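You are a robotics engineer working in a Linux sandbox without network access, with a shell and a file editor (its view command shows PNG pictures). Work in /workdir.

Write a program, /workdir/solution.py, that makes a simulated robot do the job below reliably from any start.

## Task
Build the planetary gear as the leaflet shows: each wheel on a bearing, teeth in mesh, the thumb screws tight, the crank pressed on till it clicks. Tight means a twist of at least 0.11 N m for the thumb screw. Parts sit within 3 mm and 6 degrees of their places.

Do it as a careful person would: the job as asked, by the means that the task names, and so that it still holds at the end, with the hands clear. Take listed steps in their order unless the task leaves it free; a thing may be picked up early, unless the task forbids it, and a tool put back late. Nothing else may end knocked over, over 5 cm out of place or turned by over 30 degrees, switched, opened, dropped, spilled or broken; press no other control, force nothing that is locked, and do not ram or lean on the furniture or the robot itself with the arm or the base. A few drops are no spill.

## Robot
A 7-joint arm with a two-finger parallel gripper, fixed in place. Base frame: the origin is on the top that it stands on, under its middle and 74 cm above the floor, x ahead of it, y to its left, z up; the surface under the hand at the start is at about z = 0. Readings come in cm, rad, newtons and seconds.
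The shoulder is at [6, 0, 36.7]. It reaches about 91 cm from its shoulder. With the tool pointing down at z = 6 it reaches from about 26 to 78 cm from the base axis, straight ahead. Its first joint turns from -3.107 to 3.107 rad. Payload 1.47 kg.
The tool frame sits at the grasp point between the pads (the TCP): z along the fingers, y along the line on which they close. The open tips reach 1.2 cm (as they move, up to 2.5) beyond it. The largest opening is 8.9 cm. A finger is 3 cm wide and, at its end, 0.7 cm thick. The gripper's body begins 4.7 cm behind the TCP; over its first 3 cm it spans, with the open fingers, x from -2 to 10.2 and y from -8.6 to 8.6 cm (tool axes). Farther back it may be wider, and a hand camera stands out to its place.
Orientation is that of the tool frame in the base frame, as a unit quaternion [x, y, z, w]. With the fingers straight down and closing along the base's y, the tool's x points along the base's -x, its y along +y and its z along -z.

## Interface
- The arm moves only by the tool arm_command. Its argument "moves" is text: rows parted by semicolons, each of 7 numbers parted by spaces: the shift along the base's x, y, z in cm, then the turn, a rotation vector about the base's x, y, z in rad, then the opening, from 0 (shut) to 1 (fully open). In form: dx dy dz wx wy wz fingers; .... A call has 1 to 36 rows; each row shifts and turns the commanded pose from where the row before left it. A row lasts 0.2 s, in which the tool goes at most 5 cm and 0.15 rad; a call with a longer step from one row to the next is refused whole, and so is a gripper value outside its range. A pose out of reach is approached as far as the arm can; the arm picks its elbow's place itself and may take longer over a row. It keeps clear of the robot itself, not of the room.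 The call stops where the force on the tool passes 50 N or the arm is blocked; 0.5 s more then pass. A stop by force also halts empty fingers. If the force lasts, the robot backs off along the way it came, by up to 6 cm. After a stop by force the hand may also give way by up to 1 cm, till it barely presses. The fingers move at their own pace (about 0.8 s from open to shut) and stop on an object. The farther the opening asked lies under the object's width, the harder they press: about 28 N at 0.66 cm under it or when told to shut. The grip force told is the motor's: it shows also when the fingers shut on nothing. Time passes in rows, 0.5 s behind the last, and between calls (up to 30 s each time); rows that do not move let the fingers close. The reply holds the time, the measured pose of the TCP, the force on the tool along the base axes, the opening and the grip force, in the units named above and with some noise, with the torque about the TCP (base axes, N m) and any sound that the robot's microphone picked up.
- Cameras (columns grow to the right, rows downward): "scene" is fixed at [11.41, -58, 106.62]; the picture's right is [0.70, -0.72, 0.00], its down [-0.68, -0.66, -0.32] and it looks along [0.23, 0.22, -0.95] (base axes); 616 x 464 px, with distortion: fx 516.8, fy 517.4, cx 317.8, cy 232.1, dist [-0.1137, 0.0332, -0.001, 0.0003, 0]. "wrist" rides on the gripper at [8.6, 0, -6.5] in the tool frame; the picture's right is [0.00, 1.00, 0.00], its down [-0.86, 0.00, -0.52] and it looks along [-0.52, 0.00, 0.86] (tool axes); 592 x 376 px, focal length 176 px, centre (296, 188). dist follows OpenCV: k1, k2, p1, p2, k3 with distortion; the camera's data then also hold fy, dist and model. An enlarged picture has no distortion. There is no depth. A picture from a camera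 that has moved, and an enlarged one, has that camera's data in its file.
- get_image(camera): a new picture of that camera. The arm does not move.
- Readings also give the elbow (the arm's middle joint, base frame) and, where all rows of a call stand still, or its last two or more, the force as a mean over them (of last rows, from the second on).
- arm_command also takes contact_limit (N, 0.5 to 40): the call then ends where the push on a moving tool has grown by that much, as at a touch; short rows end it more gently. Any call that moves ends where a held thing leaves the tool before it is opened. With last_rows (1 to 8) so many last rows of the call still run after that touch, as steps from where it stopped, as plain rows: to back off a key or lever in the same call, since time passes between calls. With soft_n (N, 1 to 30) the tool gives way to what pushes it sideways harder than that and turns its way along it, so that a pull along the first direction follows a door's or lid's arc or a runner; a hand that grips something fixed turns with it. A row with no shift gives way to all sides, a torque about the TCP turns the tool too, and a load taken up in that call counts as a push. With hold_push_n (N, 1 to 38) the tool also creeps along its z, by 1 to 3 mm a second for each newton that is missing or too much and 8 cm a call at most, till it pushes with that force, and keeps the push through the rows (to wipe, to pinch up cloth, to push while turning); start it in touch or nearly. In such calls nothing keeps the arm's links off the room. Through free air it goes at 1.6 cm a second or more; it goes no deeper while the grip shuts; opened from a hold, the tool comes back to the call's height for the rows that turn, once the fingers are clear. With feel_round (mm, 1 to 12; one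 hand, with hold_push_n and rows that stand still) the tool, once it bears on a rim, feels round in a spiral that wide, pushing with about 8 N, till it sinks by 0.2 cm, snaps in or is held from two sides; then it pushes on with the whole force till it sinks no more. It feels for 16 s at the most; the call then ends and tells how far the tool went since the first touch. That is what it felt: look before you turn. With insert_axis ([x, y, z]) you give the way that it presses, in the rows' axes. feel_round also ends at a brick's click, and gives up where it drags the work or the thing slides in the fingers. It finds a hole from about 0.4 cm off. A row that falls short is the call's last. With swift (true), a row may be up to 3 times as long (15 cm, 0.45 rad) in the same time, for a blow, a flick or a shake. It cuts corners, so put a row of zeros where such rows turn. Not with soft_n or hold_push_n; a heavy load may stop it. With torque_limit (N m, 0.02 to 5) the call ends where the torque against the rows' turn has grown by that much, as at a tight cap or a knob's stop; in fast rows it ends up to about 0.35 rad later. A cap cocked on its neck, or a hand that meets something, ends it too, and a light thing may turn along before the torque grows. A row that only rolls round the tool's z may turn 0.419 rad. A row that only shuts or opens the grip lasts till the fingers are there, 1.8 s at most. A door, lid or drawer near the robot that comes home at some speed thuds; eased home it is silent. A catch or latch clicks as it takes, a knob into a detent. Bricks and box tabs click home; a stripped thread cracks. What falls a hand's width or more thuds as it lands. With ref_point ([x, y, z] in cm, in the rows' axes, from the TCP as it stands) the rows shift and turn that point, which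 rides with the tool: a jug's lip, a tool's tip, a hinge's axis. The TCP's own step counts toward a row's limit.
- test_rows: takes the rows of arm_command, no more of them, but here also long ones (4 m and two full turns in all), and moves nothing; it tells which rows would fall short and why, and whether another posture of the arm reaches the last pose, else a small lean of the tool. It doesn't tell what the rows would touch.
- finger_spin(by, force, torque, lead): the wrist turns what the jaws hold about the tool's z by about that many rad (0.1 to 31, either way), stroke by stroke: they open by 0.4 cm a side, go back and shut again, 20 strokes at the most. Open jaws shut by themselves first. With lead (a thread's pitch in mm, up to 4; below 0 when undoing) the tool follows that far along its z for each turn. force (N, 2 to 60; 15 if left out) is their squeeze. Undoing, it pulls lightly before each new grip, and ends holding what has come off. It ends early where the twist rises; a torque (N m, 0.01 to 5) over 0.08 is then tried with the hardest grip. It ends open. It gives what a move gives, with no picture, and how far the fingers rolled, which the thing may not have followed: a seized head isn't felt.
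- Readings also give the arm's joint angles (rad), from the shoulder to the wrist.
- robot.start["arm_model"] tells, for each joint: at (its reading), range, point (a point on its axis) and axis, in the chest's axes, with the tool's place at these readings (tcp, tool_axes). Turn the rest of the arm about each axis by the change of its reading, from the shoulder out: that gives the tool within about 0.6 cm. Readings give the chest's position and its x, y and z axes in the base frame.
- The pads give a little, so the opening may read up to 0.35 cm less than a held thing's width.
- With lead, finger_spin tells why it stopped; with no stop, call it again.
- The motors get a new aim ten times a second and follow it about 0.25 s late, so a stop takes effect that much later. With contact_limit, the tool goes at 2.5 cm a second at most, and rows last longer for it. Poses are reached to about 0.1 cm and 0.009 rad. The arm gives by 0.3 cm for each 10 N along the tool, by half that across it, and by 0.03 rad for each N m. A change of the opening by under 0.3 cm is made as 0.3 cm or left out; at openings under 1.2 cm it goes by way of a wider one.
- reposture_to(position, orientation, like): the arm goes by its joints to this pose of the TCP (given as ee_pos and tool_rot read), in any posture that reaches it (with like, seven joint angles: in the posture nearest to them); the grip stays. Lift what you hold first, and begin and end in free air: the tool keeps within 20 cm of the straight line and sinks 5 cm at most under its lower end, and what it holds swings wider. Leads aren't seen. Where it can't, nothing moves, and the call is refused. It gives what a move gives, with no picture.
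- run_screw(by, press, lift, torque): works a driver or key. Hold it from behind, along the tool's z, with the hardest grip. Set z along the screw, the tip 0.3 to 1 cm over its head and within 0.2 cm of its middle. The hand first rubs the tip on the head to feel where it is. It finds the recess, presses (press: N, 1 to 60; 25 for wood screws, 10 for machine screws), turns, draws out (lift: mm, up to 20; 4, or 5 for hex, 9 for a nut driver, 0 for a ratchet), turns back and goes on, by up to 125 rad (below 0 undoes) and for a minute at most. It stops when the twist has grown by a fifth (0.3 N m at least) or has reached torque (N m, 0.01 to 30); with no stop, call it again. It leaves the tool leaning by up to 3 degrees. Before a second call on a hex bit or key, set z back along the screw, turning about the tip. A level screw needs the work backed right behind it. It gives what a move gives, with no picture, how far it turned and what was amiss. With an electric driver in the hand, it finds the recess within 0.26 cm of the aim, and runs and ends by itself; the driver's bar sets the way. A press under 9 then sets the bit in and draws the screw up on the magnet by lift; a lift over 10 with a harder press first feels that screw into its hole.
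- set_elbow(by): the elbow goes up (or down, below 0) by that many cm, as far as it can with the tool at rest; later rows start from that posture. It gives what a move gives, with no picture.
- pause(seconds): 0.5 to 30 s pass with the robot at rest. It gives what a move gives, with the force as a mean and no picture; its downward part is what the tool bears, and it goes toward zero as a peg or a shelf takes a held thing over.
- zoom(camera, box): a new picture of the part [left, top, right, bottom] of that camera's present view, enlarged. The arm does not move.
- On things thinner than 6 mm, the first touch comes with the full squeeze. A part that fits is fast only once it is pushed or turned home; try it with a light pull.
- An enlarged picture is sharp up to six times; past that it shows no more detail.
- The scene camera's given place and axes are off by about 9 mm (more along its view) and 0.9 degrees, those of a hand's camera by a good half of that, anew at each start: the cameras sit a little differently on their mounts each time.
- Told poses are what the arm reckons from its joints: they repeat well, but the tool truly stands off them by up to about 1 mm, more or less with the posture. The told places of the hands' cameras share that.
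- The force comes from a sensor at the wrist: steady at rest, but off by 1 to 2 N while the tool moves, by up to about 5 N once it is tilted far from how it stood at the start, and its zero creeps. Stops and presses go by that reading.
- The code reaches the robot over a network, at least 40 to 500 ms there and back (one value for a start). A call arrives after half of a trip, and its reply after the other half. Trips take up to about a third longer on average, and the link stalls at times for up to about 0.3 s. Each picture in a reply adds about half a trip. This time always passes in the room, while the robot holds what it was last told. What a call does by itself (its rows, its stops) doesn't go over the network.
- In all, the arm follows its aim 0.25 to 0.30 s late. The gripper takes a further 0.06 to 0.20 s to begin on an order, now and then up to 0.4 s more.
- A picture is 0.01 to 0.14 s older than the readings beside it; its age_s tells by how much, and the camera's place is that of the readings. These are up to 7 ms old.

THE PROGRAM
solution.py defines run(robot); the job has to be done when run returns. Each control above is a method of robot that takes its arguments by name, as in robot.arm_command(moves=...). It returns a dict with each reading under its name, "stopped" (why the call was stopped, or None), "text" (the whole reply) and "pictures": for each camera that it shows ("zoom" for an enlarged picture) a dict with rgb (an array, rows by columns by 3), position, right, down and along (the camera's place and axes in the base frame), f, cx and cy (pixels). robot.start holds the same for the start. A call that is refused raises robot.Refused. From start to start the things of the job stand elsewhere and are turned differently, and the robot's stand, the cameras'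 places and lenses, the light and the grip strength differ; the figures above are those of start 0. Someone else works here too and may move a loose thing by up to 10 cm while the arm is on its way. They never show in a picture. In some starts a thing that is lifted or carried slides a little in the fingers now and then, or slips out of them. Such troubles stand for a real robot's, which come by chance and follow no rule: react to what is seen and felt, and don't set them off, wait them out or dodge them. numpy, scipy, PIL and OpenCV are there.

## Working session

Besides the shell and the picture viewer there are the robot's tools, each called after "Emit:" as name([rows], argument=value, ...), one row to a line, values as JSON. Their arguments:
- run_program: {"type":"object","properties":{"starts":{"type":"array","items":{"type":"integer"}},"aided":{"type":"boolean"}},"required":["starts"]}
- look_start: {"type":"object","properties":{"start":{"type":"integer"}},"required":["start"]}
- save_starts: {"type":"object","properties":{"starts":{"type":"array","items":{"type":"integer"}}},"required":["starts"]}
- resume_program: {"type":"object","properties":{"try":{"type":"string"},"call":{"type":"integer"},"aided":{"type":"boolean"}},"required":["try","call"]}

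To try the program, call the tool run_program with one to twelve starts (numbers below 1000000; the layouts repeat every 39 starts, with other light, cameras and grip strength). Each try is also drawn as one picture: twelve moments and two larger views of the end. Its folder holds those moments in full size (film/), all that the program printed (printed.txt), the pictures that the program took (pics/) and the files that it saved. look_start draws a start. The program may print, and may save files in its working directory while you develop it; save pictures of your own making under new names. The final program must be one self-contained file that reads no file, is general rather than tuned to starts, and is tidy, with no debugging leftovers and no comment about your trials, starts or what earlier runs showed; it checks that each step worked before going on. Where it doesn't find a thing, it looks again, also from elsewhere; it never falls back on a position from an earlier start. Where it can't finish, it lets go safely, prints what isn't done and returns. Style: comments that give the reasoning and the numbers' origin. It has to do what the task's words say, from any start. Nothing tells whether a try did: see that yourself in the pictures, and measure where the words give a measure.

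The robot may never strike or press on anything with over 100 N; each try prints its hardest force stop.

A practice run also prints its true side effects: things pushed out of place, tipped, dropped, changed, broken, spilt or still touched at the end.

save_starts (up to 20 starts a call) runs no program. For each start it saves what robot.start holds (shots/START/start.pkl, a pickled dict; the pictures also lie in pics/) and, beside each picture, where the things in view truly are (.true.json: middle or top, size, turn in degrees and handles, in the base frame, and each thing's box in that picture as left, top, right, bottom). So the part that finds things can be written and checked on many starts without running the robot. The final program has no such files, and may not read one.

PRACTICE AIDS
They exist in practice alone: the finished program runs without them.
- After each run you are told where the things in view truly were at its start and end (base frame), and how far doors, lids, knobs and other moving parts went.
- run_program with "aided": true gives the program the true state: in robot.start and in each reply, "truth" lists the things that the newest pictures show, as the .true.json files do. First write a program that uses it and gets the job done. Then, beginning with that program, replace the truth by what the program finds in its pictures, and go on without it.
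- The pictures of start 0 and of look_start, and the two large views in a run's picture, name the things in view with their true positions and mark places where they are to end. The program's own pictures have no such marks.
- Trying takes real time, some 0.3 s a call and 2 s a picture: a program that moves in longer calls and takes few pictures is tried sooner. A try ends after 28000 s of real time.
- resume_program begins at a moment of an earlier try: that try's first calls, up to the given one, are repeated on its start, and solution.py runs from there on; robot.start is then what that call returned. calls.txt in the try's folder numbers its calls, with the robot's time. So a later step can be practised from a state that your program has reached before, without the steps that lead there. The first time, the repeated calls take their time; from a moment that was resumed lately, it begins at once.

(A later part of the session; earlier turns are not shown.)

View /workdir/runs/017_start0/film.png

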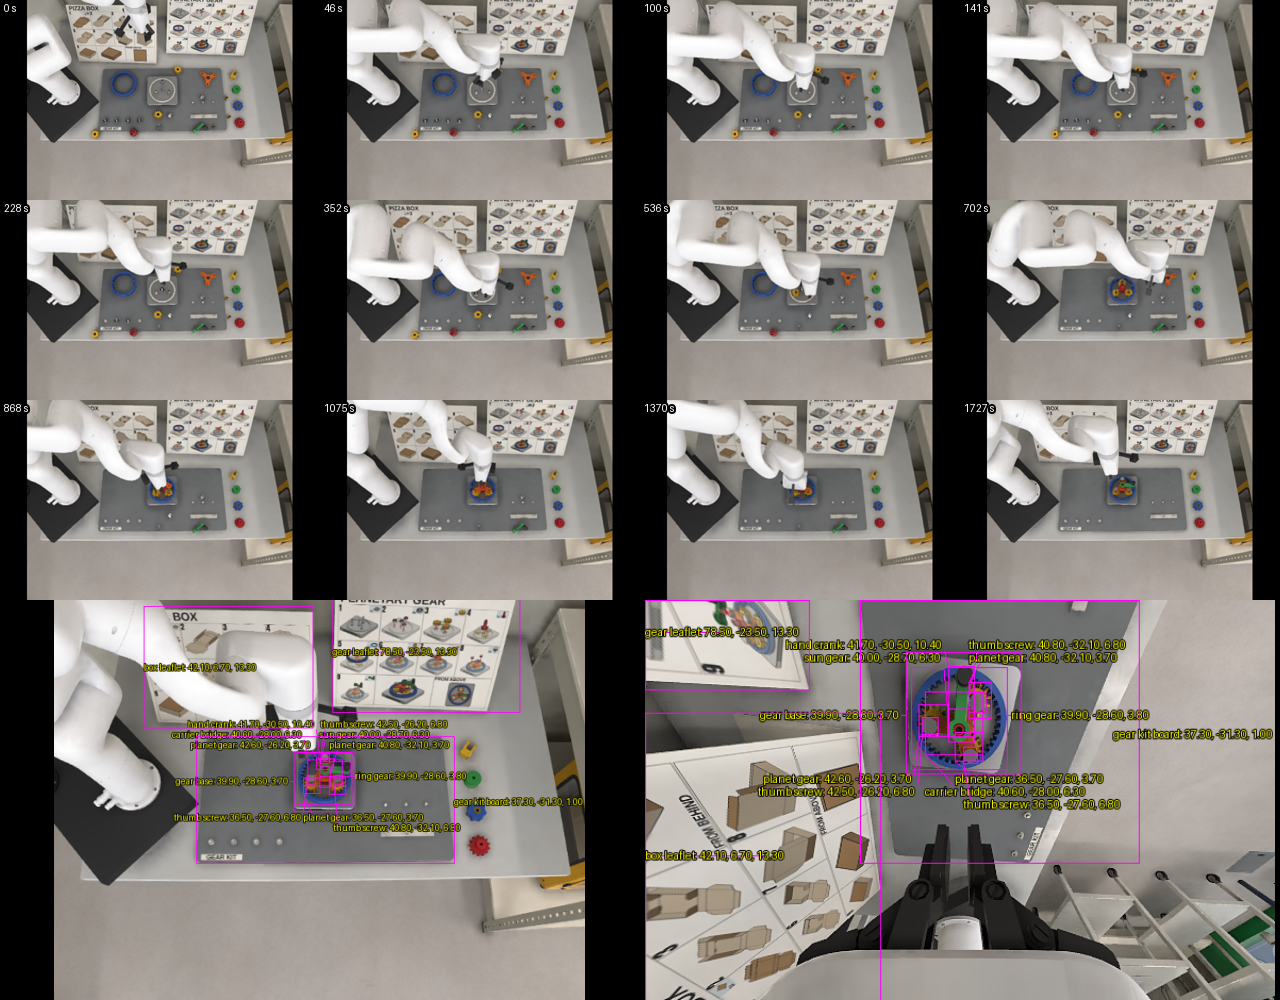

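```bash
cd /workdir && for s in 51 45 3 2 0 4 8 10 13 15 17 19; do echo "== $s"; awk '/CHECKPOINT 4 /{exit} /^# (lowered|stir|worked|TROUBLE|pressed|fit .* bearing|locate|BUILT)/{print}' runs/017_start$s/log.txt | sed 's/  */ /g; s/\[ /[/g; s/ \]/]/g' | awk '/^# fit/{f=$5" "$6" "$7" "$8; next} /^# locate/{l=$4" "$5" "$6" sh"$8; next} /^# lowered/{if(!s){printf "fit %s loc %s |", f, l}; s=1; printf " L%s", $3; next} /^# stir/{printf " s(%s %s %s)", $4,$5,$6; next} /^# worked/{printf " W%s\n", $4; s=0; next}'; done
```

```text
== 51
fit 0.74 [0. -0. -0.01 loc [-0.01 0.01 0.] sh0.92 | L3.12 s([0.01 -0.02 0.]) L3.11 s([0. -0.03 -0.01]) L3.09 s([-0.01 -0.03 -0.01]) L3.08 W3.08
fit 0.75 [0. 0.03 0.12 loc [-0.27 0.04 0.01] sh0.92 | L2.97 s([-0.01 -0.01 0.]) L2.96 s([0. -0.02 0.]) L2.95 s([-0.01 -0.03 -0.01]) L2.94 W2.94
fit 0.77 [0. 0.01 0.04 loc [-0.01 -0.02 -0.] sh0.99 | L3.33 s([0. -0.02 -0.01]) W3.29
fit 0.74 [0. 0.01 0.05 loc [0.01 -0.01 0.01] sh0.97 | L3.41 s([0. -0.01 -0.01]) W3.25
fit 0.8 [0. -0.06 0.1 loc [-0.04 0.02 -0.02] sh0.95 | L3.45 s([0. -0.01 -0.01]) L3.44 s([0. 0. -0.01]) L3.41 s([0.04 -0.06 0.]) W3.4
== 45
fit 0.83 [0. 0. 0.04 loc [0.01 -0.03 0.] sh0.95 | L3.05 s([0. -0.01 -0.01]) L3.0 s([-0.02 0. 0.]) L3.0 s([-0.02 -0.01 -0.01]) L2.99 W2.99
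fit 0.81 [0. 0.03 0.02 loc [-0.39 0.07 0.] sh0.96 | L2.78 s([0. 0.01 0.]) W2.78
fit 0.71 [0. -0.02 0.05 loc [-0.01 0. -0.02] sh0.95 | L3.46 s([-0.02 -0.01 -0.01]) L3.37 s([-0.02 -0.01 -0.01]) W3.3
fit 0.71 [0. 0.01 0. loc [0.02 -0.02 -0.03] sh0.97 | L3.27 s([-0.01 -0.01 -0.01]) W3.22
fit 0.85 [0. -0. 0.04 loc [0.05 0.05 0.02] sh0.97 | L3.38 s([-0.01 0. -0.01]) W3.36
== 3
fit 0.87 [0. -0.09 0.02 loc [0.01 -0. -0.01] sh0.95 | L2.86 s([-0.01 0. -0.01]) W2.82
fit 0.82 [0.01 -0.01 0.1 loc [0.02 0.02 0.01] sh0.98 | L3.7 s([-0.01 -0.04 0.]) L3.69 s([-0.07 -0.18 0.01]) L3.69 s([0.05 0.06 -0.08]) L3.61 W3.61
== 2
fit 0.81 [0. -0.06 -0.05 loc [0.01 -0.01 -0.01] sh0.92 | L2.8 s([0.01 0.02 -0.01]) W2.79
fit 0.82 [0. -0.02 -0. loc [-0. -0.01 -0.01] sh0.83 | L3.44 s([-0.01 0.02 -0.01]) L3.42 s([0. 0.01 -0.01]) W3.4
fit 0.69 [0.01 -0.02 0.1 loc [0. -0.01 -0.01] sh0.97 | L3.66 s([-0.02 -0.06 0.]) L3.65 s([-0.05 -0.16 -0.03]) L3.63 s([0.02 -0.02 -0.01]) L3.64 W3.63
fit 0.75 [0. -0.03 0.05 loc [-0.02 0.01 0.02] sh0.98 | L3.51 s([0.03 0.01 -0.05]) L3.46 s([0. 0.02 -0.01]) L3.39 s([0.02 0.04 0.]) W3.38
fit 0.88 [0. -0.03 0.02 loc [-0. 0. 0.03] sh0.95 | L3.45 s([0.01 0.16 -0.16]) W3.18
== 0
fit 0.82 [0. -0.07 0.07 loc [-0. 0. -0.] sh0.95 | L2.89 s([-0.01 0. -0.01]) W2.64
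fit 0.86 [0. -0.01 -0.03 loc [0.01 0. -0.01] sh0.81 | L3.4 s([-0.01 0.01 -0.01]) W3.35
fit 0.82 [0. -0.01 0. loc [-0.01 -0.01 0.01] sh0.98 | L3.38 s([-0.04 -0.02 -0.04]) W3.06
fit 0.86 [-0. -0.06 -0.05 loc [0.02 0.02 0.01] sh0.9 | L3.36 s([-0.04 0.14 -0.12]) W3.23
== 4
fit 0.82 [0. -0.09 0.05 loc [0.02 0.03 -0.01] sh0.94 | L2.88 s([-0.01 0.05 -0.01]) W2.79
fit 0.88 [0. -0.01 0.03 loc [-0.03 -0.02 -0.02] sh0.75 | L3.51 s([-0.02 0.02 -0.01]) L3.5 s([0. 0.01 -0.01]) L3.42 s([0. 0.01 -0.01]) W3.41
fit 0.8 [0. -0.03 0.07 loc [0. 0. -0.01] sh0.96 | L3.42 s([-0.02 0. -0.01]) W3.34
fit 0.81 [0. -0.12 -0.05 loc [0.05 -0.01 -0.01] sh0.91 | L3.58 s([0.05 -0.04 0.]) L3.59 s([0.15 0.06 -0.16]) L3.43 s([-0.02 -0.01 -0.02]) W3.4
== 8
fit 0.83 [0. -0.03 0.14 loc [0.02 0.01 -0.] sh0.99 | L3.02 s([-0.18 -0.05 -0.18]) W2.66
fit 0.75 [-0. -0.01 -0.04 loc [0.03 -0.02 -0.03] sh0.81 | L3.39 s([-0.01 -0.01 -0.03]) W3.33
fit 0.75 [0. 0.01 0.07 loc [0.03 -0.01 0.01] sh0.97 | L3.46 s([-0.12 0.03 -0.11]) W3.31
fit 0.74 [0. -0.05 0.08 loc [0.01 -0.01 -0.02] sh0.95 | L3.46 s([0. 0. -0.01]) L3.42 s([-0.01 0. 0.]) L3.41 s([-0.03 0. -0.02]) W3.38
== 10
fit 0.8 [0. -0.1 0.03 loc [-0.02 -0.01 0.01] sh0.97 | L2.7 s([-0.01 0. -0.01]) W2.69
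fit 0.71 [0. -0. -0.12 loc [0.02 -0.03 -0.02] sh0.85 | L3.34 s([0. -0.02 -0.01]) W2.98
fit 0.81 [0. -0.04 -0.01 loc [0.01 0.06 -0.01] sh0.98 | L3.39 s([-0.04 0. 0.]) W3.37
fit 0.8 [0. -0.08 -0.03 loc [-0.01 -0.03 -0.02] sh0.96 | L3.33 s([-0.01 -0.01 -0.01]) W3.32
== 13
fit 0.82 [0. -0.06 0.03 loc [0. 0.01 0.] sh0.98 | L2.83 s([-0.01 0. -0.01]) W2.48
fit 0.85 [0. -0.02 0.03 loc [-0.03 0.01 -0.03] sh0.94 | L3.52 s([-0.01 0.02 -0.01]) L3.51 s([0. 0.01 -0.01]) L3.47 s([0.01 0.02 -0.01]) L3.47 W3.46
fit 0.71 [0. -0.03 0.09 loc [0.02 0.01 -0.] sh0.98 | L3.45 s([-0.01 0.02 -0.01]) L3.42 s([-0.03 0.04 0.]) L3.39 s([-0.01 0. -0.01]) W3.37
fit 0.86 [0. 0.04 -0. loc [0.02 -0.01 0.01] sh1.0 | L3.47 s([-0.12 0.05 -0.12]) W3.32
== 15
fit 0.84 [0. -0.06 -0.04 loc [-0. 0. -0.02] sh0.94 | L2.84 s([0. 0. 0.]) W2.83
fit 0.77 [0. -0.01 0.04 loc [0.02 -0. -0.01] sh0.83 | L3.45 s([-0.01 0.01 -0.01]) L3.44 s([-0.01 0.01 -0.01]) L3.4 s([0. 0.02 0.01]) W3.4
fit 0.83 [0. 0.05 -0. loc [-0.01 -0.02 -0.] sh0.96 | L3.49 s([-0.15 0.08 -0.08]) W3.37
fit 0.77 [0. 0.02 -0.01 loc [0.01 -0.01 -0.01] sh0.93 | L3.51 s([0.01 0.01 -0.01]) L3.48 s([0. 0.01 -0.01]) L3.48 s([0. 0.02 0.]) L3.47 W3.49
== 17
fit 0.83 [0. 0.01 0.05 loc [-0.01 -0.01 0.] sh0.95 | L2.83 s([0. 0. -0.01]) W2.36
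fit 0.86 [0. -0.01 0.07 loc [-0.01 -0.03 -0.03] sh0.83 | L3.43 s([-0.01 0.02 -0.01]) L3.42 s([0.03 0.03 -0.01]) W3.41
fit 0.73 [0. -0.02 -0.02 loc [0.02 -0.01 -0.01] sh0.96 | L3.56 s([0. 0.09 -0.16]) W2.48
fit 0.8 [0. 0.02 -0.02 loc [-0.01 0.02 0.01] sh0.93 | L3.46 s([0. 0.02 0.]) L3.48 s([-0.02 0. -0.01]) L3.47 s([-0.01 0.01 -0.01]) L3.47 W3.47
== 19
fit 0.84 [0.01 -0.02 0.04 loc [-0.01 -0. 0.02] sh0.94 | L2.92 s([0. 0.02 -0.01]) L2.9 s([-0.01 0.01 -0.01]) L2.88 s([0. 0.01 -0.01]) W2.77
fit 0.81 [0. 0.01 0.06 loc [-0. -0.01 0.01] sh0.82 | L3.4 s([-0.01 0. -0.01]) W3.02
fit 0.73 [0. 0.02 0.02 loc [0.04 -0.01 -0.04] sh0.98 | L3.41 s([0.01 0.01 -0.01]) W3.4
fit 0.81 [0. 0. -0.04 loc [-0.03 -0.02 -0.01] sh0.98 | L3.44 s([0. 0.03 0.]) L3.45 s([0. 0.01 -0.01]) L3.43 s([-0.02 0.01 0.]) L3.43 W3.44
```

```bash
cd /workdir && cat > dev/ins.sh <<'E'
#!/bin/bash
# ins.sh run kind
for d in /workdir/runs/$1_start*; do s=${d##*start}; sed 's/  */ /g; s/\[ /[/g; s/ \]/]/g' $d/log.txt | awk -v S=$s -v K=$2 '/^# fit/{f0=f; f=$5" "$6" "$7" "$8; next} /^# locate/{l=$4" "$5" "$6" sh"$8; next} /^# lowered/{if(!s){o=sprintf("%s fit %s (%s) loc %s |", S, f, f0, l)}; s=1; o=o sprintf(" L%s", $3); next} /^# stir/{o=o sprintf(" s%s %s %s", $4,$5,$6); next} /^# worked/{if($3==K)printf "%s W%s\n", o, $4; s=0; next}'; done
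E
chmod +x dev/ins.sh; for k in crank sun ring carrier; do echo == $k; dev/ins.sh 017 $k; done
```

```text
== crank
0 fit 0.76 [-0.01 -0.03 -0.1 (0.89 [-0.06 -0.02 -0.05) loc [-0.08 -0.06 -0.] sh0.81 | L1.14 s[-0.11 0.08 -0.32] W0.14
13 fit 0.84 [-0. -0.01 0.05 (0.86 [0. -0. 0.05) loc [-0.06 -0. -0.01] sh0.92 | L0.33 s[-0.04 0. -0.08] W0.24
17 fit 0.68 [-0.01 -0.02 -0.01 (0.78 [-0.07 -0.02 0.04) loc [-0.05 -0.02 -0.01] sh0.92 | L0.18 W0.14
19 fit 0.71 [-0.01 0.02 0.01 (0.8 [-0.05 0.02 0.04) loc [-0.03 -0.06 -0.01] sh0.89 | L1.21 s[-0.12 0.1 -0.29] W0.2
2 fit 0.64 [-0.01 -0.04 0.03 (0.85 [-0.07 -0.03 0.08) loc [-0.07 -0.07 -0.] sh0.87 | L0.14 W0.13
4 fit 0.81 [-0.01 -0. -0. (0.83 [-0.03 0. 0.02) loc [-0.07 -0.02 -0.] sh0.87 | L0.24 s[0. 0. -0.03] W0.1
51 fit 0.8 [-0.13 -0.01 0.13 (0.57 [0.04 -0.04 0.) loc [-0.01 0.02 -0.02] sh0.93 | L0.27 s[0.01 -0.05 -0.01] W0.25
8 fit 0.79 [-0.01 -0.02 -0. (0.83 [-0.04 -0.02 0.02) loc [-0.09 -0.02 -0.] sh0.9 | L1.23 s[0.03 -0.02 -0.01] L1.22 s[-0.03 0. -0.01] L1.24 s[-0.05 0.03 -0.01] L1.24 W1.23
== sun
0 fit 0.81 [-0. -0.02 -0.35 (0.56 [-0.06 -0.07 -0.29) loc [-0.01 0. -0.01] sh0.99 | L2.08 s[-0.1 -0.01 -0.31] L0.34 s[-0.02 0.05 -0.31] W-0.24
10 fit 0.98 [0. 0.02 -0.02 (0.46 [0.03 0.01 -0.04) loc [-0.02 -0.01 -0.] sh0.97 | L-0.07 W-0.07
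13 fit 0.96 [0. 0.01 -0.04 (0.44 [-0.01 -0.01 -0.08) loc [-0.02 0.01 0.01] sh0.97 | L-0.02 W-0.02
15 fit 0.85 [0. 0. -0.02 (0.6 [0.02 -0.04 -0.05) loc [-0.01 -0.02 0.02] sh1.0 | L1.5 s[-0.05 0.06 -0.23] L-0.07 W-0.07
17 fit 0.85 [-0. -0.02 -0.12 (0.39 [0. -0.07 -0.12) loc [0.03 0.04 -0.] sh0.98 | L2.12 s[-0.09 0.01 -0.33] L-0.18 W-0.18
19 fit 0.81 [0. 0.03 -0. (0.35 [0. -0. -0.06) loc [-0.01 -0.01 0.01] sh1.0 | L0.63 s[-0.01 -0.01 -0.28] W0.01
2 fit 0.93 [0. -0.05 -0.04 (0.44 [0.02 -0.06 -0.06) loc [0. 0.01 -0.01] sh1.0 | L-0.07 W-0.07
4 fit 0.84 [0. 0.03 0.02 (0.56 [0.04 -0. -0.03) loc [-0.04 -0.01 0.] sh0.95 | L0.52 s[-0.04 0.02 -0.38] W-0.06
45 fit 0.87 [0. -0.03 -0.08 (0.54 [0.03 -0.04 -0.03) loc [0.01 -0. 0.01] sh0.99 | L0.52 s[-0.04 0.01 -0.25] W-0.07
51 fit 0.99 [0. 0.03 0.01 (0.52 [0.06 -0. -0.04) loc [-0. -0.01 0.02] sh0.99 | L-0.01 W0.0
8 fit 0.99 [0. -0.03 -0.04 (0.67 [0.02 -0.06 -0.05) loc [-0.01 0. 0.03] sh1.0 | L-0.08 W-0.08
== ring
0 fit 0.94 [0. -0.12 -0.14 (0.91 [0.05 -0.1 -0.14) loc [0. -0.03 -0.02] sh0.83 | L1.14 s[-0.06 0.11 -0.16] L0.95 s[-0.04 -0.02 -0.22] L-0.11 W-0.11
10 fit 0.97 [0. -0.08 -0.12 (0.95 [0.03 -0.06 -0.11) loc [0.02 -0.01 0.] sh0.91 | L-0.06 W-0.07
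13 fit 0.93 [0. -0.09 -0.04 (0.92 [0.05 -0.07 -0.05) loc [-0. -0.01 0.01] sh0.89 | L1.07 s[-0.06 0.15 -0.19] L0.16 W0.04
13 fit 0.94 [0. -0.07 -0. (0.91 [0.03 -0.05 0.02) loc [-0.04 0.03 -0.01] sh0.83 | L0.01 W-0.01
15 fit 0.98 [0. -0.08 -0.11 (0.94 [0.02 -0.06 -0.1) loc [0.01 -0.01 -0.02] sh0.92 | L-0.03 W-0.03
17 fit 0.96 [0. -0.08 -0.02 (0.95 [0.03 -0.07 -0.02) loc [0.03 0.02 0.01] sh0.89 | L1.0 s[-0.08 0.09 -0.14] L-0.02 W-0.02
19 fit 0.95 [0. -0.04 -0.03 (0.92 [0.04 -0.03 -0.03) loc [-0.02 -0.03 0.01] sh0.97 | L0.85 s[-0.02 0.11 -0.21] L0.01 W0.02
2 fit 0.96 [-0. 0.09 -0.03 (0.94 [-0.01 0.07 -0.02) loc [0.02 -0. -0.04] sh0.91 | L-0.02 W-0.02
4 fit 1.0 [0. -0.11 -0.03 (0.97 [0.03 -0.08 -0.04) loc [-0.07 -0.02 -0.02] sh0.69 | L0.01 W0.0
45 fit 0.99 [0. -0.05 -0.03 (0.95 [0.01 -0.04 -0.02) loc [0.02 -0.02 -0.] sh0.91 | L0.68 s[-0.1 0.02 -0.18] L0.36 s[-0.08 -0.05 -0.2] L0.02 W0.02
51 fit 0.98 [0. 0.09 -0.05 (0.98 [0.02 0.06 -0.03) loc [0. -0. -0.01] sh0.97 | L0.01 W-0.01
8 fit 0.95 [0. 0.07 -0.04 (0.94 [-0. 0.05 -0.02) loc [0.02 0. 0.] sh0.84 | L1.07 s[-0.12 0.06 -0.28] L-0.05 W-0.05
== carrier
0 fit 0.94 [-0.03 -0.02 -0.13 (0.97 [-0.06 -0.01 -0.1) loc [0.03 0. -0.01] sh0.92 | L0.59 s[-0.07 0.02 -0.16] L-0.09 W-0.1
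10 fit 0.85 [0. -0.01 0.02 (0.85 [0.01 -0.01 0.01) loc [-0. -0.02 0.01] sh0.96 | L0.03 W0.03
13 fit 0.93 [0.02 -0.01 -0. (0.95 [0.03 -0.01 -0.01) loc [-0.03 0.03 -0.01] sh1.0 | L0.71 s[-0.09 0.01 -0.16] L-0.0 W-0.0
15 fit 0.96 [0.01 0.02 -0.11 (0.97 [0.01 0.02 -0.11) loc [0.02 -0.01 -0.01] sh1.0 | L-0.06 W-0.06
17 fit 0.93 [-0. -0.01 -0.12 (0.93 [-0.06 -0. -0.05) loc [-0.03 0.03 0.] sh1.0 | L0.03 W0.01
19 fit 0.98 [-0.01 0.03 -0.03 (0.98 [-0.01 0.03 -0.02) loc [0.01 0.01 -0.01] sh1.0 | L-0.03 W-0.04
2 fit 0.97 [-0.01 -0.01 0.01 (0.96 [-0.01 -0.01 0.01) loc [0.01 -0.01 -0.] sh1.0 | L0.0 W0.0
4 fit 0.87 [0.03 -0.03 -0.04 (0.95 [0.07 -0.03 -0.08) loc [-0.02 -0.02 -0.02] sh0.88 | L0.71 s[-0.04 0.02 -0.22] L0.04 W0.01
45 fit 0.95 [-0. -0.02 -0.06 (0.96 [-0.02 -0.01 -0.03) loc [0.02 -0.01 -0.01] sh1.0 | L0.53 s[-0.06 -0.03 -0.24] L-0.06 W-0.07
51 fit 0.92 [-0.02 0. 0.02 (0.97 [-0.06 0.01 0.05) loc [-0.01 -0.01 0.] sh1.0 | L-0.02 W-0.02
8 fit 0.93 [-0. -0.03 -0.04 (0.91 [-0.02 -0.02 -0.02) loc [0. 0. -0.] sh1.0 | L-0.05 W-0.06
```

```bash
cd /workdir && for k in planet spacer; do echo == $k; dev/ins.sh 017 $k | cut -c1-200; done; for s in 51 45 2 0 4 8 10 13 15 17 19; do echo "== $s"; grep "^# BUILT" runs/017_start$s/log.txt | sed 's/  */ /g; s/\[ /[/g; s/ \]/]/g' | awk '{printf "%s%s,%s r%s ", substr($3,1,2),$7,$8,$10}'; echo; done
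```

```text
== planet
0 fit 0.88 [0.02 -0.02 -0.04 (0.9 [0.09 -0.02 -0.11) loc [0.03 0.04 -0.04] sh0.79 | L0.45 s[-0.09 0.05 -0.23] W-0.04
0 fit 0.99 [0.01 -0.01 0.18 (1.0 [0.06 -0.01 0.13) loc [0.04 -0.03 0.] sh0.98 | L-0.07 W-0.07
0 fit 0.86 [0. -0.08 -0.07 (0.87 [0.02 -0.08 -0.09) loc [-0.01 0.01 0.] sh0.99 | L-0.03 W-0.03
10 fit 0.99 [0. 0. -0.03 (0.99 [0. 0. -0.03) loc [0.02 -0. 0.01] sh1.0 | L-0.01 W-0.01
10 fit 0.98 [0.01 0.02 0.01 (0.98 [0.05 0.02 -0.02) loc [-0. -0. 0.01] sh0.96 | L0.05 W0.05
10 fit 0.89 [0.01 0.03 0.04 (0.89 [0.07 0.04 -0.02) loc [0. -0.01 0.] sh1.0 | L0.03 W0.03
13 fit 0.99 [0.15 0.01 -0.12 (0.96 [-0.02 -0. 0.) loc [-0.04 -0.03 -0.01] sh0.96 | L-0.01 W-0.02
13 fit 0.98 [0.01 0.01 -0.09 (0.98 [0.04 0.01 -0.12) loc [-0. -0.02 0.03] sh0.99 | L-0.05 W-0.05
13 fit 0.81 [0. 0. -0.02 (0.82 [0.02 0. -0.04) loc [-0.01 -0. -0.02] sh0.97 | L-0.02 W-0.02
15 fit 0.86 [-0.01 -0.03 -0.01 (0.87 [-0.04 -0.03 0.02) loc [0.03 -0. -0.04] sh0.84 | L-0.05 W-0.05
15 fit 0.93 [0. 0. 0.22 (0.93 [0.02 0. 0.2) loc [0. 0.02 -0.] sh0.99 | L0.13 W0.14
15 fit 0.9 [0.01 0.01 -0.01 (0.9 [0.05 0.01 -0.05) loc [0.02 -0.01 -0.01] sh0.98 | L0.37 s[0. 0.03 -0.33] W0.03
17 fit 0.98 [0.12 -0.02 -0.06 (0.98 [-0. -0.03 -0.) loc [-0.03 0.02 -0.02] sh0.81 | L-0.06 W-0.06
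17 fit 0.97 [0.01 0.01 -0.03 (0.99 [0.08 0.01 -0.09) loc [-0.01 0.01 0.02] sh0.95 | L0.02 W0.01
17 fit 0.9 [0.01 0.04 0. (0.89 [0.04 0.04 -0.04) loc [0. 0. -0.] sh0.94 | L0.63 s[-0.02 -0.03 -0.31] W0.03
19 fit 0.99 [0.01 0.03 -0.02 (0.97 [0.02 0.04 -0.03) loc [0.02 0.01 -0.04] sh0.85 | L0.01 W0.01
19 fit 0.98 [0.01 0.03 -0.06 (0.98 [0.05 0.03 -0.09) loc [-0. -0. -0.02] sh0.99 | L-0.04 W-0.04
19 fit 0.82 [0. 0. -0.03 (0.79 [0.02 0.01 -0.05) loc [0.01 -0.03 0.01] sh1.0 | L0.01 W0.01
2 fit 0.99 [0.02 -0.02 0.04 (0.99 [0.08 -0.03 -0.01) loc [0.01 -0. -0.01] sh0.84 | L0.03 W0.03
2 fit 0.8 [0.01 -0.01 0. (0.79 [0.07 -0.01 -0.06) loc [0.01 -0.02 -0.03] sh0.99 | L0.02 W0.02
2 fit 0.88 [-0. 0.05 -0.08 (0.9 [-0.01 0.05 -0.07) loc [-0.01 -0. -0.02] sh0.96 | L-0.06 W-0.06
4 fit 0.88 [0.02 -0.01 0.02 (0.9 [0.11 -0.01 -0.07) loc [-0. -0.03 -0.01] sh0.78 | L0.02 W0.02
4 fit 0.92 [0.01 -0.02 -0.02 (0.92 [0.07 -0.02 -0.09) loc [-0.05 -0.01 0.02] sh0.96 | L0.01 W-0.0
4 fit 0.8 [0.01 0.01 0.32 (0.79 [0.09 0. 0.24) loc [0. 0.02 0.05] sh1.0 | L0.24 s[0. 0. -0.01] W0.21
45 fit 1.0 [0.02 -0.03 -0.02 (0.99 [0.06 -0.03 -0.05) loc [-0.02 -0.02 -0.02] sh0.97 | L0.02 W0.02
45 fit 0.77 [0.02 -0.02 0.01 (0.77 [0.07 -0.03 -0.04) loc [0.02 0.02 -0.01] sh0.98 | L0.0 W0.0
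45 fit 0.9 [0. 0.01 0.05 (0.9 [0.02 0.01 0.03) loc [-0.02 -0.02 -0.03] sh1.0 | L0.08 W0.08
51 fit 0.97 [-0.01 0.05 0.36 (0.97 [-0.05 0.05 0.39) loc [-0.01 0. 0.01] sh0.99 | L0.47 s[0. -0.1 -0.13] W0.31
51 fit 0.98 [0. 0.04 -0.04 (0.97 [0.02 0.04 -0.06) loc [-0.01 0. -0.] sh0.94 | L0.22 s[-0.01 -0.04 -0.27] W-0.04
51 fit 0.86 [0.01 -0.01 -0.06 (0.86 [0.04 -0. -0.09) loc [0. -0.02 -0.02] sh0.96 | L-0.04 W-0.02
8 fit 0.99 [0.03 0.02 -0. (1.0 [0.09 0.02 -0.07) loc [0. -0.03 -0.02] sh0.74 | L0.03 W0.03
8 fit 0.98 [0.02 -0.06 -0.01 (0.99 [0.07 -0.06 -0.06) loc [-0.02 0.02 -0.01] sh0.96 | L0.06 W0.0
8 fit 0.85 [-0.01 0.02 -0.08 (0.84 [-0.05 0.02 -0.04) loc [-0. -0.05 -0.02] sh0.95 | L0.49 s[-0.1 -0.05 -0.28] W-0.1
== spacer
0 fit 0.69 [0.01 0.03 -0.14 (0.62 [0.03 0.03 -0.16) loc [-0. 0.02 -0.] sh0.87 | L2.69 s[-0.1 -0.05 -0.18] L-0.2 W-0.21
0 fit 1.0 [0. -0.05 -0.01 (0.98 [0.04 -0.05 -0.04) loc [-0.01 0.02 -0.02] sh0.93 | L0.03 W0.03
0 fit 0.7 [-0. 0.02 0.01 (0.7 [-0.01 0.02 0.02) loc [-0.02 -0. 0.01] sh0.91 | L0.0 W-0.01
10 fit 1.0 [0. -0.03 0.04 (1.0 [0.03 -0.03 0.02) loc [-0.01 0.01 -0.01] sh0.99 | L0.06 W0.06
10 fit 1.0 [0. -0.01 -0.04 (1.0 [0. -0.01 -0.04) loc [0.01 -0.02 -0.01] sh0.98 | L-0.05 W-0.05
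10 fit 0.82 [0. 0. -0.1 (0.82 [-0. 0. -0.1) loc [-0. 0.01 -0.01] sh0.92 | L1.96 s[-0.02 0.02 -0.17] L-0.1 W-0.1
13 fit 1.0 [-0. 0. -0.01 (1.0 [-0.02 0. 0.01) loc [0.05 -0.02 0.02] sh0.91 | L-0.07 W-0.07
13 fit 1.0 [0. 0. 0.02 (1.0 [0.04 0. -0.01) loc [-0.02 -0.01 0.] sh0.92 | L-0.04 W-0.04
13 fit 0.93 [0. 0.02 0.06 (0.93 [0.06 0.01 0.01) loc [0.02 0. -0.01] sh0.9 | L2.02 s[0. 0.02 -0.15] L1.15 s[0.02 0.05 -0.17] L0.57 s[0.01 0. -0.26] L0.37 s[-0.03 0.05 -0.14] L0.15 W-0.02
15 fit 0.96 [0. -0.05 -0. (0.96 [0.01 -0.04 -0.01) loc [-0.05 0.04 -0.01] sh0.96 | L0.03 W0.02
15 fit 0.99 [0. -0.03 -0.05 (0.99 [0.02 -0.03 -0.07) loc [0.03 -0.01 -0.] sh0.97 | L-0.01 W-0.01
15 fit 0.96 [0. -0.05 0. (0.98 [0.01 -0.05 -0.) loc [-0.02 -0.01 0.01] sh0.92 | L0.12 W0.1
17 fit 0.69 [0.01 0.03 -0.19 (0.64 [0.05 0.03 -0.22) loc [-0.02 0. -0.01] sh0.87 | L2.7 s[-0.02 -0.06 -0.27] L2.23 s[-0.03 0. -0.22] L1.74 s[-0.04 0.09 -0.25] L1.48 s[-0.06 0.12 -0.15] L1.32 W-0.22
17 fit 1.0 [-0. -0.02 0.03 (1.0 [-0. -0.02 0.03) loc [-0.22 0.14 -0.] sh0.89 | L0.25 s[-0.05 -0.02 -0.2] L-0.04 W-0.04
17 fit 0.94 [-0. -0.03 0. (0.94 [-0.01 -0.03 0.01) loc [-0.04 -0.02 0.] sh0.97 | L-0.03 W-0.04
19 fit 0.65 [0.01 0.07 -0.14 (0.67 [0.11 0.06 -0.22) loc [0.01 0.01 -0.01] sh0.93 | L1.78 s[-0.03 0. -0.15] L1.59 s[0.01 0.01 -0.15] L1.2 s[-0.03 -0.02 -0.19] L0.52 s[-0.02 0.03 -0.21] L0.27 s[-0.08 0
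19 fit 0.99 [0. 0.04 0.01 (0.97 [-0. 0.03 0.01) loc [-0.19 0.07 -0.] sh0.97 | L1.05 s[-0.02 0.03 -0.29] L-0.08 W-0.08
19 fit 0.7 [0. 0.03 -0. (0.71 [0. 0.03 -0.) loc [-0.01 0.01 -0.01] sh0.98 | L-0.02 W-0.02
2 fit 1.0 [0. 0.01 0.03 (1.0 [0.08 0.01 -0.03) loc [-0.01 0.03 0.01] sh0.93 | L1.3 s[0. 0.02 -0.17] L0.87 s[-0.02 -0.04 -0.2] L0.54 s[0.02 0.05 -0.25] L0.1 W0.09
2 fit 1.0 [0. -0.04 -0.01 (1.0 [0.03 -0.04 -0.04) loc [-0.03 0.02 0.] sh0.98 | L0.51 s[-0.01 0.03 -0.17] L0.07 W-0.03
2 fit 0.97 [0. -0.01 -0.03 (0.97 [0.02 -0.01 -0.05) loc [-0.01 -0.01 -0.01] sh0.94 | L-0.03 W-0.03
4 fit 0.91 [0.01 0.03 -0.28 (0.88 [0.08 0.02 -0.32) loc [0.02 0.01 -0.04] sh0.93 | L2.72 s[-0.1 -0.01 -0.24] L2.3 s[-0.04 0.01 -0.22] L1.27 s[-0.05 0.06 -0.23] L1.12 s[-0.03 0.09 -0.18] L0.72 s[-0.05 
4 fit 1.0 [0. -0. 0. (1.0 [0.04 -0. -0.04) loc [-0.08 -0.01 0.01] sh0.87 | L2.95 s[-0.09 0.04 -0.2] L0.05 W0.05
4 fit 1.0 [0. -0.02 -0.06 (1.0 [0. -0.01 -0.06) loc [-0.01 0.01 -0.] sh0.94 | L-0.06 W-0.06
45 fit 0.73 [0.01 0.03 -0.13 (0.73 [0.08 0.03 -0.19) loc [-0.03 0.03 0.02] sh0.88 | L1.68 s[-0.03 -0.01 -0.18] L1.44 s[-0.01 0.01 -0.1] L1.26 s[-0.07 0. -0.2] L0.63 s[-0.17 0.06 -0.13] L0.04 W-0.17
45 fit 1.0 [0. 0.02 0.01 (1.0 [0.02 0.02 -0.01) loc [-0.17 0.09 0.02] sh0.66 | L-0.07 W-0.08
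45 fit 0.78 [-0. 0.01 -0.05 (0.78 [-0.02 0.01 -0.03) loc [-0.03 0.09 -0.02] sh0.96 | L-0.06 W-0.07
51 fit 1.0 [-0. 0.06 -0.05 (1.0 [-0. 0.06 -0.05) loc [-0. 0.01 0.01] sh1.0 | L-0.05 W-0.05
51 fit 1.0 [0. 0.03 0.03 (1.0 [0.03 0.03 0.) loc [-0.03 -0.02 0.] sh0.96 | L0.03 W0.01
51 fit 0.81 [-0. 0.03 -0.2 (0.81 [-0.05 0.03 -0.15) loc [0.03 0.01 -0.02] sh0.94 | L-0.12 W-0.12
8 fit 0.75 [0.01 0.05 -0.25 (0.72 [0.06 0.05 -0.29) loc [0.03 0. -0.02] sh0.96 | L2.7 s[-0.08 -0.03 -0.15] L1.68 s[-0.07 0.03 -0.16] L1.42 s[-0.04 0.04 -0.1] L1.24 s[-0.09 0.04 -0.16] L1.01 s[-0.1 0. 
8 fit 0.97 [0. -0. -0.04 (0.97 [0. 0. -0.04) loc [-0.22 0.13 0.01] sh0.89 | L-0.13 W-0.13
8 fit 0.83 [-0. 0.04 -0.13 (0.82 [-0.02 0.05 -0.11) loc [-0.02 -0.02 -0.02] sh0.91 | L0.09 W-0.18
== 51
be[-0.28,0.07 r0.0 be[-0.28,0.07 r0.0 be[-0.28,0.06 r0.0 be[-0.38,0.03 r-0.0 pl[-0.37,0.04 r-0.0 pl[-0.38,0.05 r-0.0 pl[-0.36,0.03 r-0.0 su[-0.36,0.05 r-0.0 ri[-0.36,0.04 r-0.01 sp[-0.36,0.05 r-0.0 sp[-0.39,0.04 r-0.0 sp[-0.36,0.05 r-0.0 ca[-0.37,0.04 r-0.0 sc[-0.42,0.09 r0.0 sc[-0.51,0.03 r-0.0 sc[-0.52,0.03 r-0.0 cr[-0.52,0.06 r-0.01 
== 45
be[-0.38,0.02 r0.0 be[-0.39,0.04 r0.0 be[-0.39,0.01 r0.0 be[-0.36,0.03 r0.0 pl[-0.4,0.03 r0.0 pl[-0.35,0.03 r0.0 pl[-0.38,0.03 r0.0 su[-0.4,0.02 r0.0 ri[-0.37,0. r0.0 sp[-0.41,0.04 r0.0 sp[-0.58,0.13 r0.01 sp[-0.61,0.22 r0.02 ca[-0.59,0.21 r0.02 sc[-0.26,-1.17 r0.07 sc[-0.36,-1.08 r0.05 
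== 2
be[0.02,-0. r0.0 be[-0.,-0.01 r0.0 be[-0.,-0.01 r0.0 be[-0.01,-0.02 r0.0 pl[0.01,-0. r-0.0 pl[0.02,-0.01 r0.0 pl[0.,-0.02 r0.0 su[-0.01,-0.02 r0.0 ri[0.,-0.03 r0.0 sp[-0.01,0. r-0.0 sp[-0.04,0.02 r0.0 sp[-0.05,0.01 r0.0 ca[-0.05,-0. r0.0 sc[-0.08,0.08 r0.01 sc[-0.1,0.06 r0.01 sc[-0.13,0.1 r0.01 cr[-0.21,0.02 r0.01 
== 0
be[0.,0.01 r-0.0 be[0.01,0. r-0.0 be[0.,-0.02 r0.0 be[0.,-0.02 r-0.0 pl[-0.01,0.02 r0.0 pl[0.02,-0.02 r0.0 pl[0.02,0. r-0.0 su[0.01,0. r-0.0 ri[0.02,-0.03 r-0.0 sp[0.01,-0.01 r0.0 sp[0.,0.01 r0.0 sp[-0.02,0. r-0.0 ca[0.01,0.01 r-0.0 sc[0.07,0.18 r-0.01 sc[0.05,0.21 r-0.02 sc[0.02,0.24 r-0.02 cr[0.,0.19 r-0.02 
== 4
be[-0.01,0.01 r0.0 be[-0.05,0.01 r0.0 be[-0.11,-0. r0.01 be[-0.08,0.03 r0.0 pl[-0.03,0.01 r0.0 pl[-0.04,0.01 r0.01 pl[-0.04,0. r0.0 su[-0.04,-0. r0.01 ri[-0.12,-0.02 r0.01 sp[-0.1,-0.01 r0.01 sp[-0.17,-0.02 r0.02 sp[-0.18,-0.01 r0.02 ca[-0.2,-0.03 r0.02 sc[0.64,1.77 r0.04 sc[0.62,1.77 r0.04 sc[0.67,1.75 r0.05 cr[0.64,1.72 r0.05 
== 8
be[-0.02,0.01 r0.0 be[-0.,0.02 r-0.0 be[0.,0.03 r0.0 be[0.02,0. r-0.0 pl[0.01,0.01 r-0.0 pl[0.02,0.02 r0.0 pl[0.01,-0. r0.0 su[-0.01,0.01 r0.0 ri[0.01,0.01 r-0.0 sp[0.03,0.02 r-0.0 sp[-0.19,0.15 r0.02 sp[-0.21,0.13 r0.02 ca[-0.21,0.13 r0.02 sc[-0.23,0.2 r0.02 sc[-0.27,0.2 r0.03 sc[-0.29,0.24 r0.03 
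== 10
be[-0.01,-0.02 r0.0 be[-0.02,-0.05 r0.0 be[-0.,0.01 r0.0 be[-0.02,-0.01 r-0.0 pl[-0.,-0.01 r-0.0 pl[-0.02,-0.01 r0.0 pl[0.03,-0.03 r-0.0 su[-0.,-0.01 r0.0 ri[0.02,-0.01 r0.0 sp[0.01,-0. r0.0 sp[0.01,-0.02 r0.0 sp[0.01,-0.01 r-0.0 ca[0.01,-0.03 r0.0 sc[-0.06,0.06 r0.0 sc[-0.03,0.07 r0.0 
== 13
be[0.,-0.02 r0.0 be[-0.03,-0.04 r0.0 be[-0.04,-0.03 r0.0 be[-0.01,-0.03 r0.0 pl[-0.02,-0.02 r0.0 pl[-0.,-0.04 r0.0 pl[-0.02,-0.05 r0.0 su[-0.02,-0.03 r0.0 ri[-0.06,-0.01 r0.0 sp[-0.02,-0.03 r0.0 sp[-0.03,-0.03 r0.0 sp[-0.01,-0.03 r0.0 ca[-0.04,0. r0.0 sc[-0.11,0.08 r0.0 sc[-0.08,0.01 r0.01 sc[-0.11,0.04 r0.01 cr[-0.15,0.01 r0.0 
== 15
be[-0.01,-0.01 r0.0 be[-0.01,-0. r0.0 be[-0.01,0. r0.0 be[-0.05,-0.01 r0.0 pl[-0.03,-0.02 r0.0 pl[-0.04,-0.01 r0.0 pl[-0.03,-0. r0.0 su[-0.03,-0. r0.0 ri[-0.01,-0.01 r0.0 sp[-0.06,0.03 r0.0 sp[-0.03,0.02 r0.0 sp[-0.05,0.01 r0.0 ca[-0.03,0.01 r0.0 sc[-0.01,0.05 r-0.0 sc[-1.16,-0.92 r-0.15 
== 17
be[-0.01,-0.01 r0.0 be[-0.02,-0.02 r0.0 be[0.01,-0.03 r0.0 be[0.01,-0.05 r-0.0 pl[-0.02,-0.05 r-0.0 pl[-0.01,-0.02 r-0.0 pl[-0.04,-0.04 r-0.0 su[-0.03,-0.02 r0.0 ri[-0.,-0.01 r0.0 sp[-0.02,-0.01 r0.0 sp[-0.25,0.13 r0.02 sp[-0.28,0.12 r0.03 ca[-0.31,0.14 r0.03 sc[-0.16,-0.76 r0.06 sc[-0.25,-0.76 r0.06 sc[-0.18,-0.69 r0.05 cr[-0.24,-0.73 r0.05 
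== 19
be[0.,0.01 r0.0 be[-0.02,0.01 r-0.0 be[0.01,0.02 r0.0 be[-0.01,-0.03 r-0.0 pl[-0.02,-0. r-0.0 pl[-0.03,0.01 r-0.0 pl[-0.03,-0.01 r-0.0 su[-0.01,0.01 r-0.0 ri[-0.03,-0.02 r-0.0 sp[-0.02,-0.01 r-0.0 sp[-0.2,0.06 r0.01 sp[-0.22,0.07 r0.02 ca[-0.21,0.08 r0.02 sc[-0.28,0.16 r0.03 sc[-0.29,0.14 r0.03 sc[-0.31,0.16 r0.04 cr[-0.34,0.08 r0.04 
```

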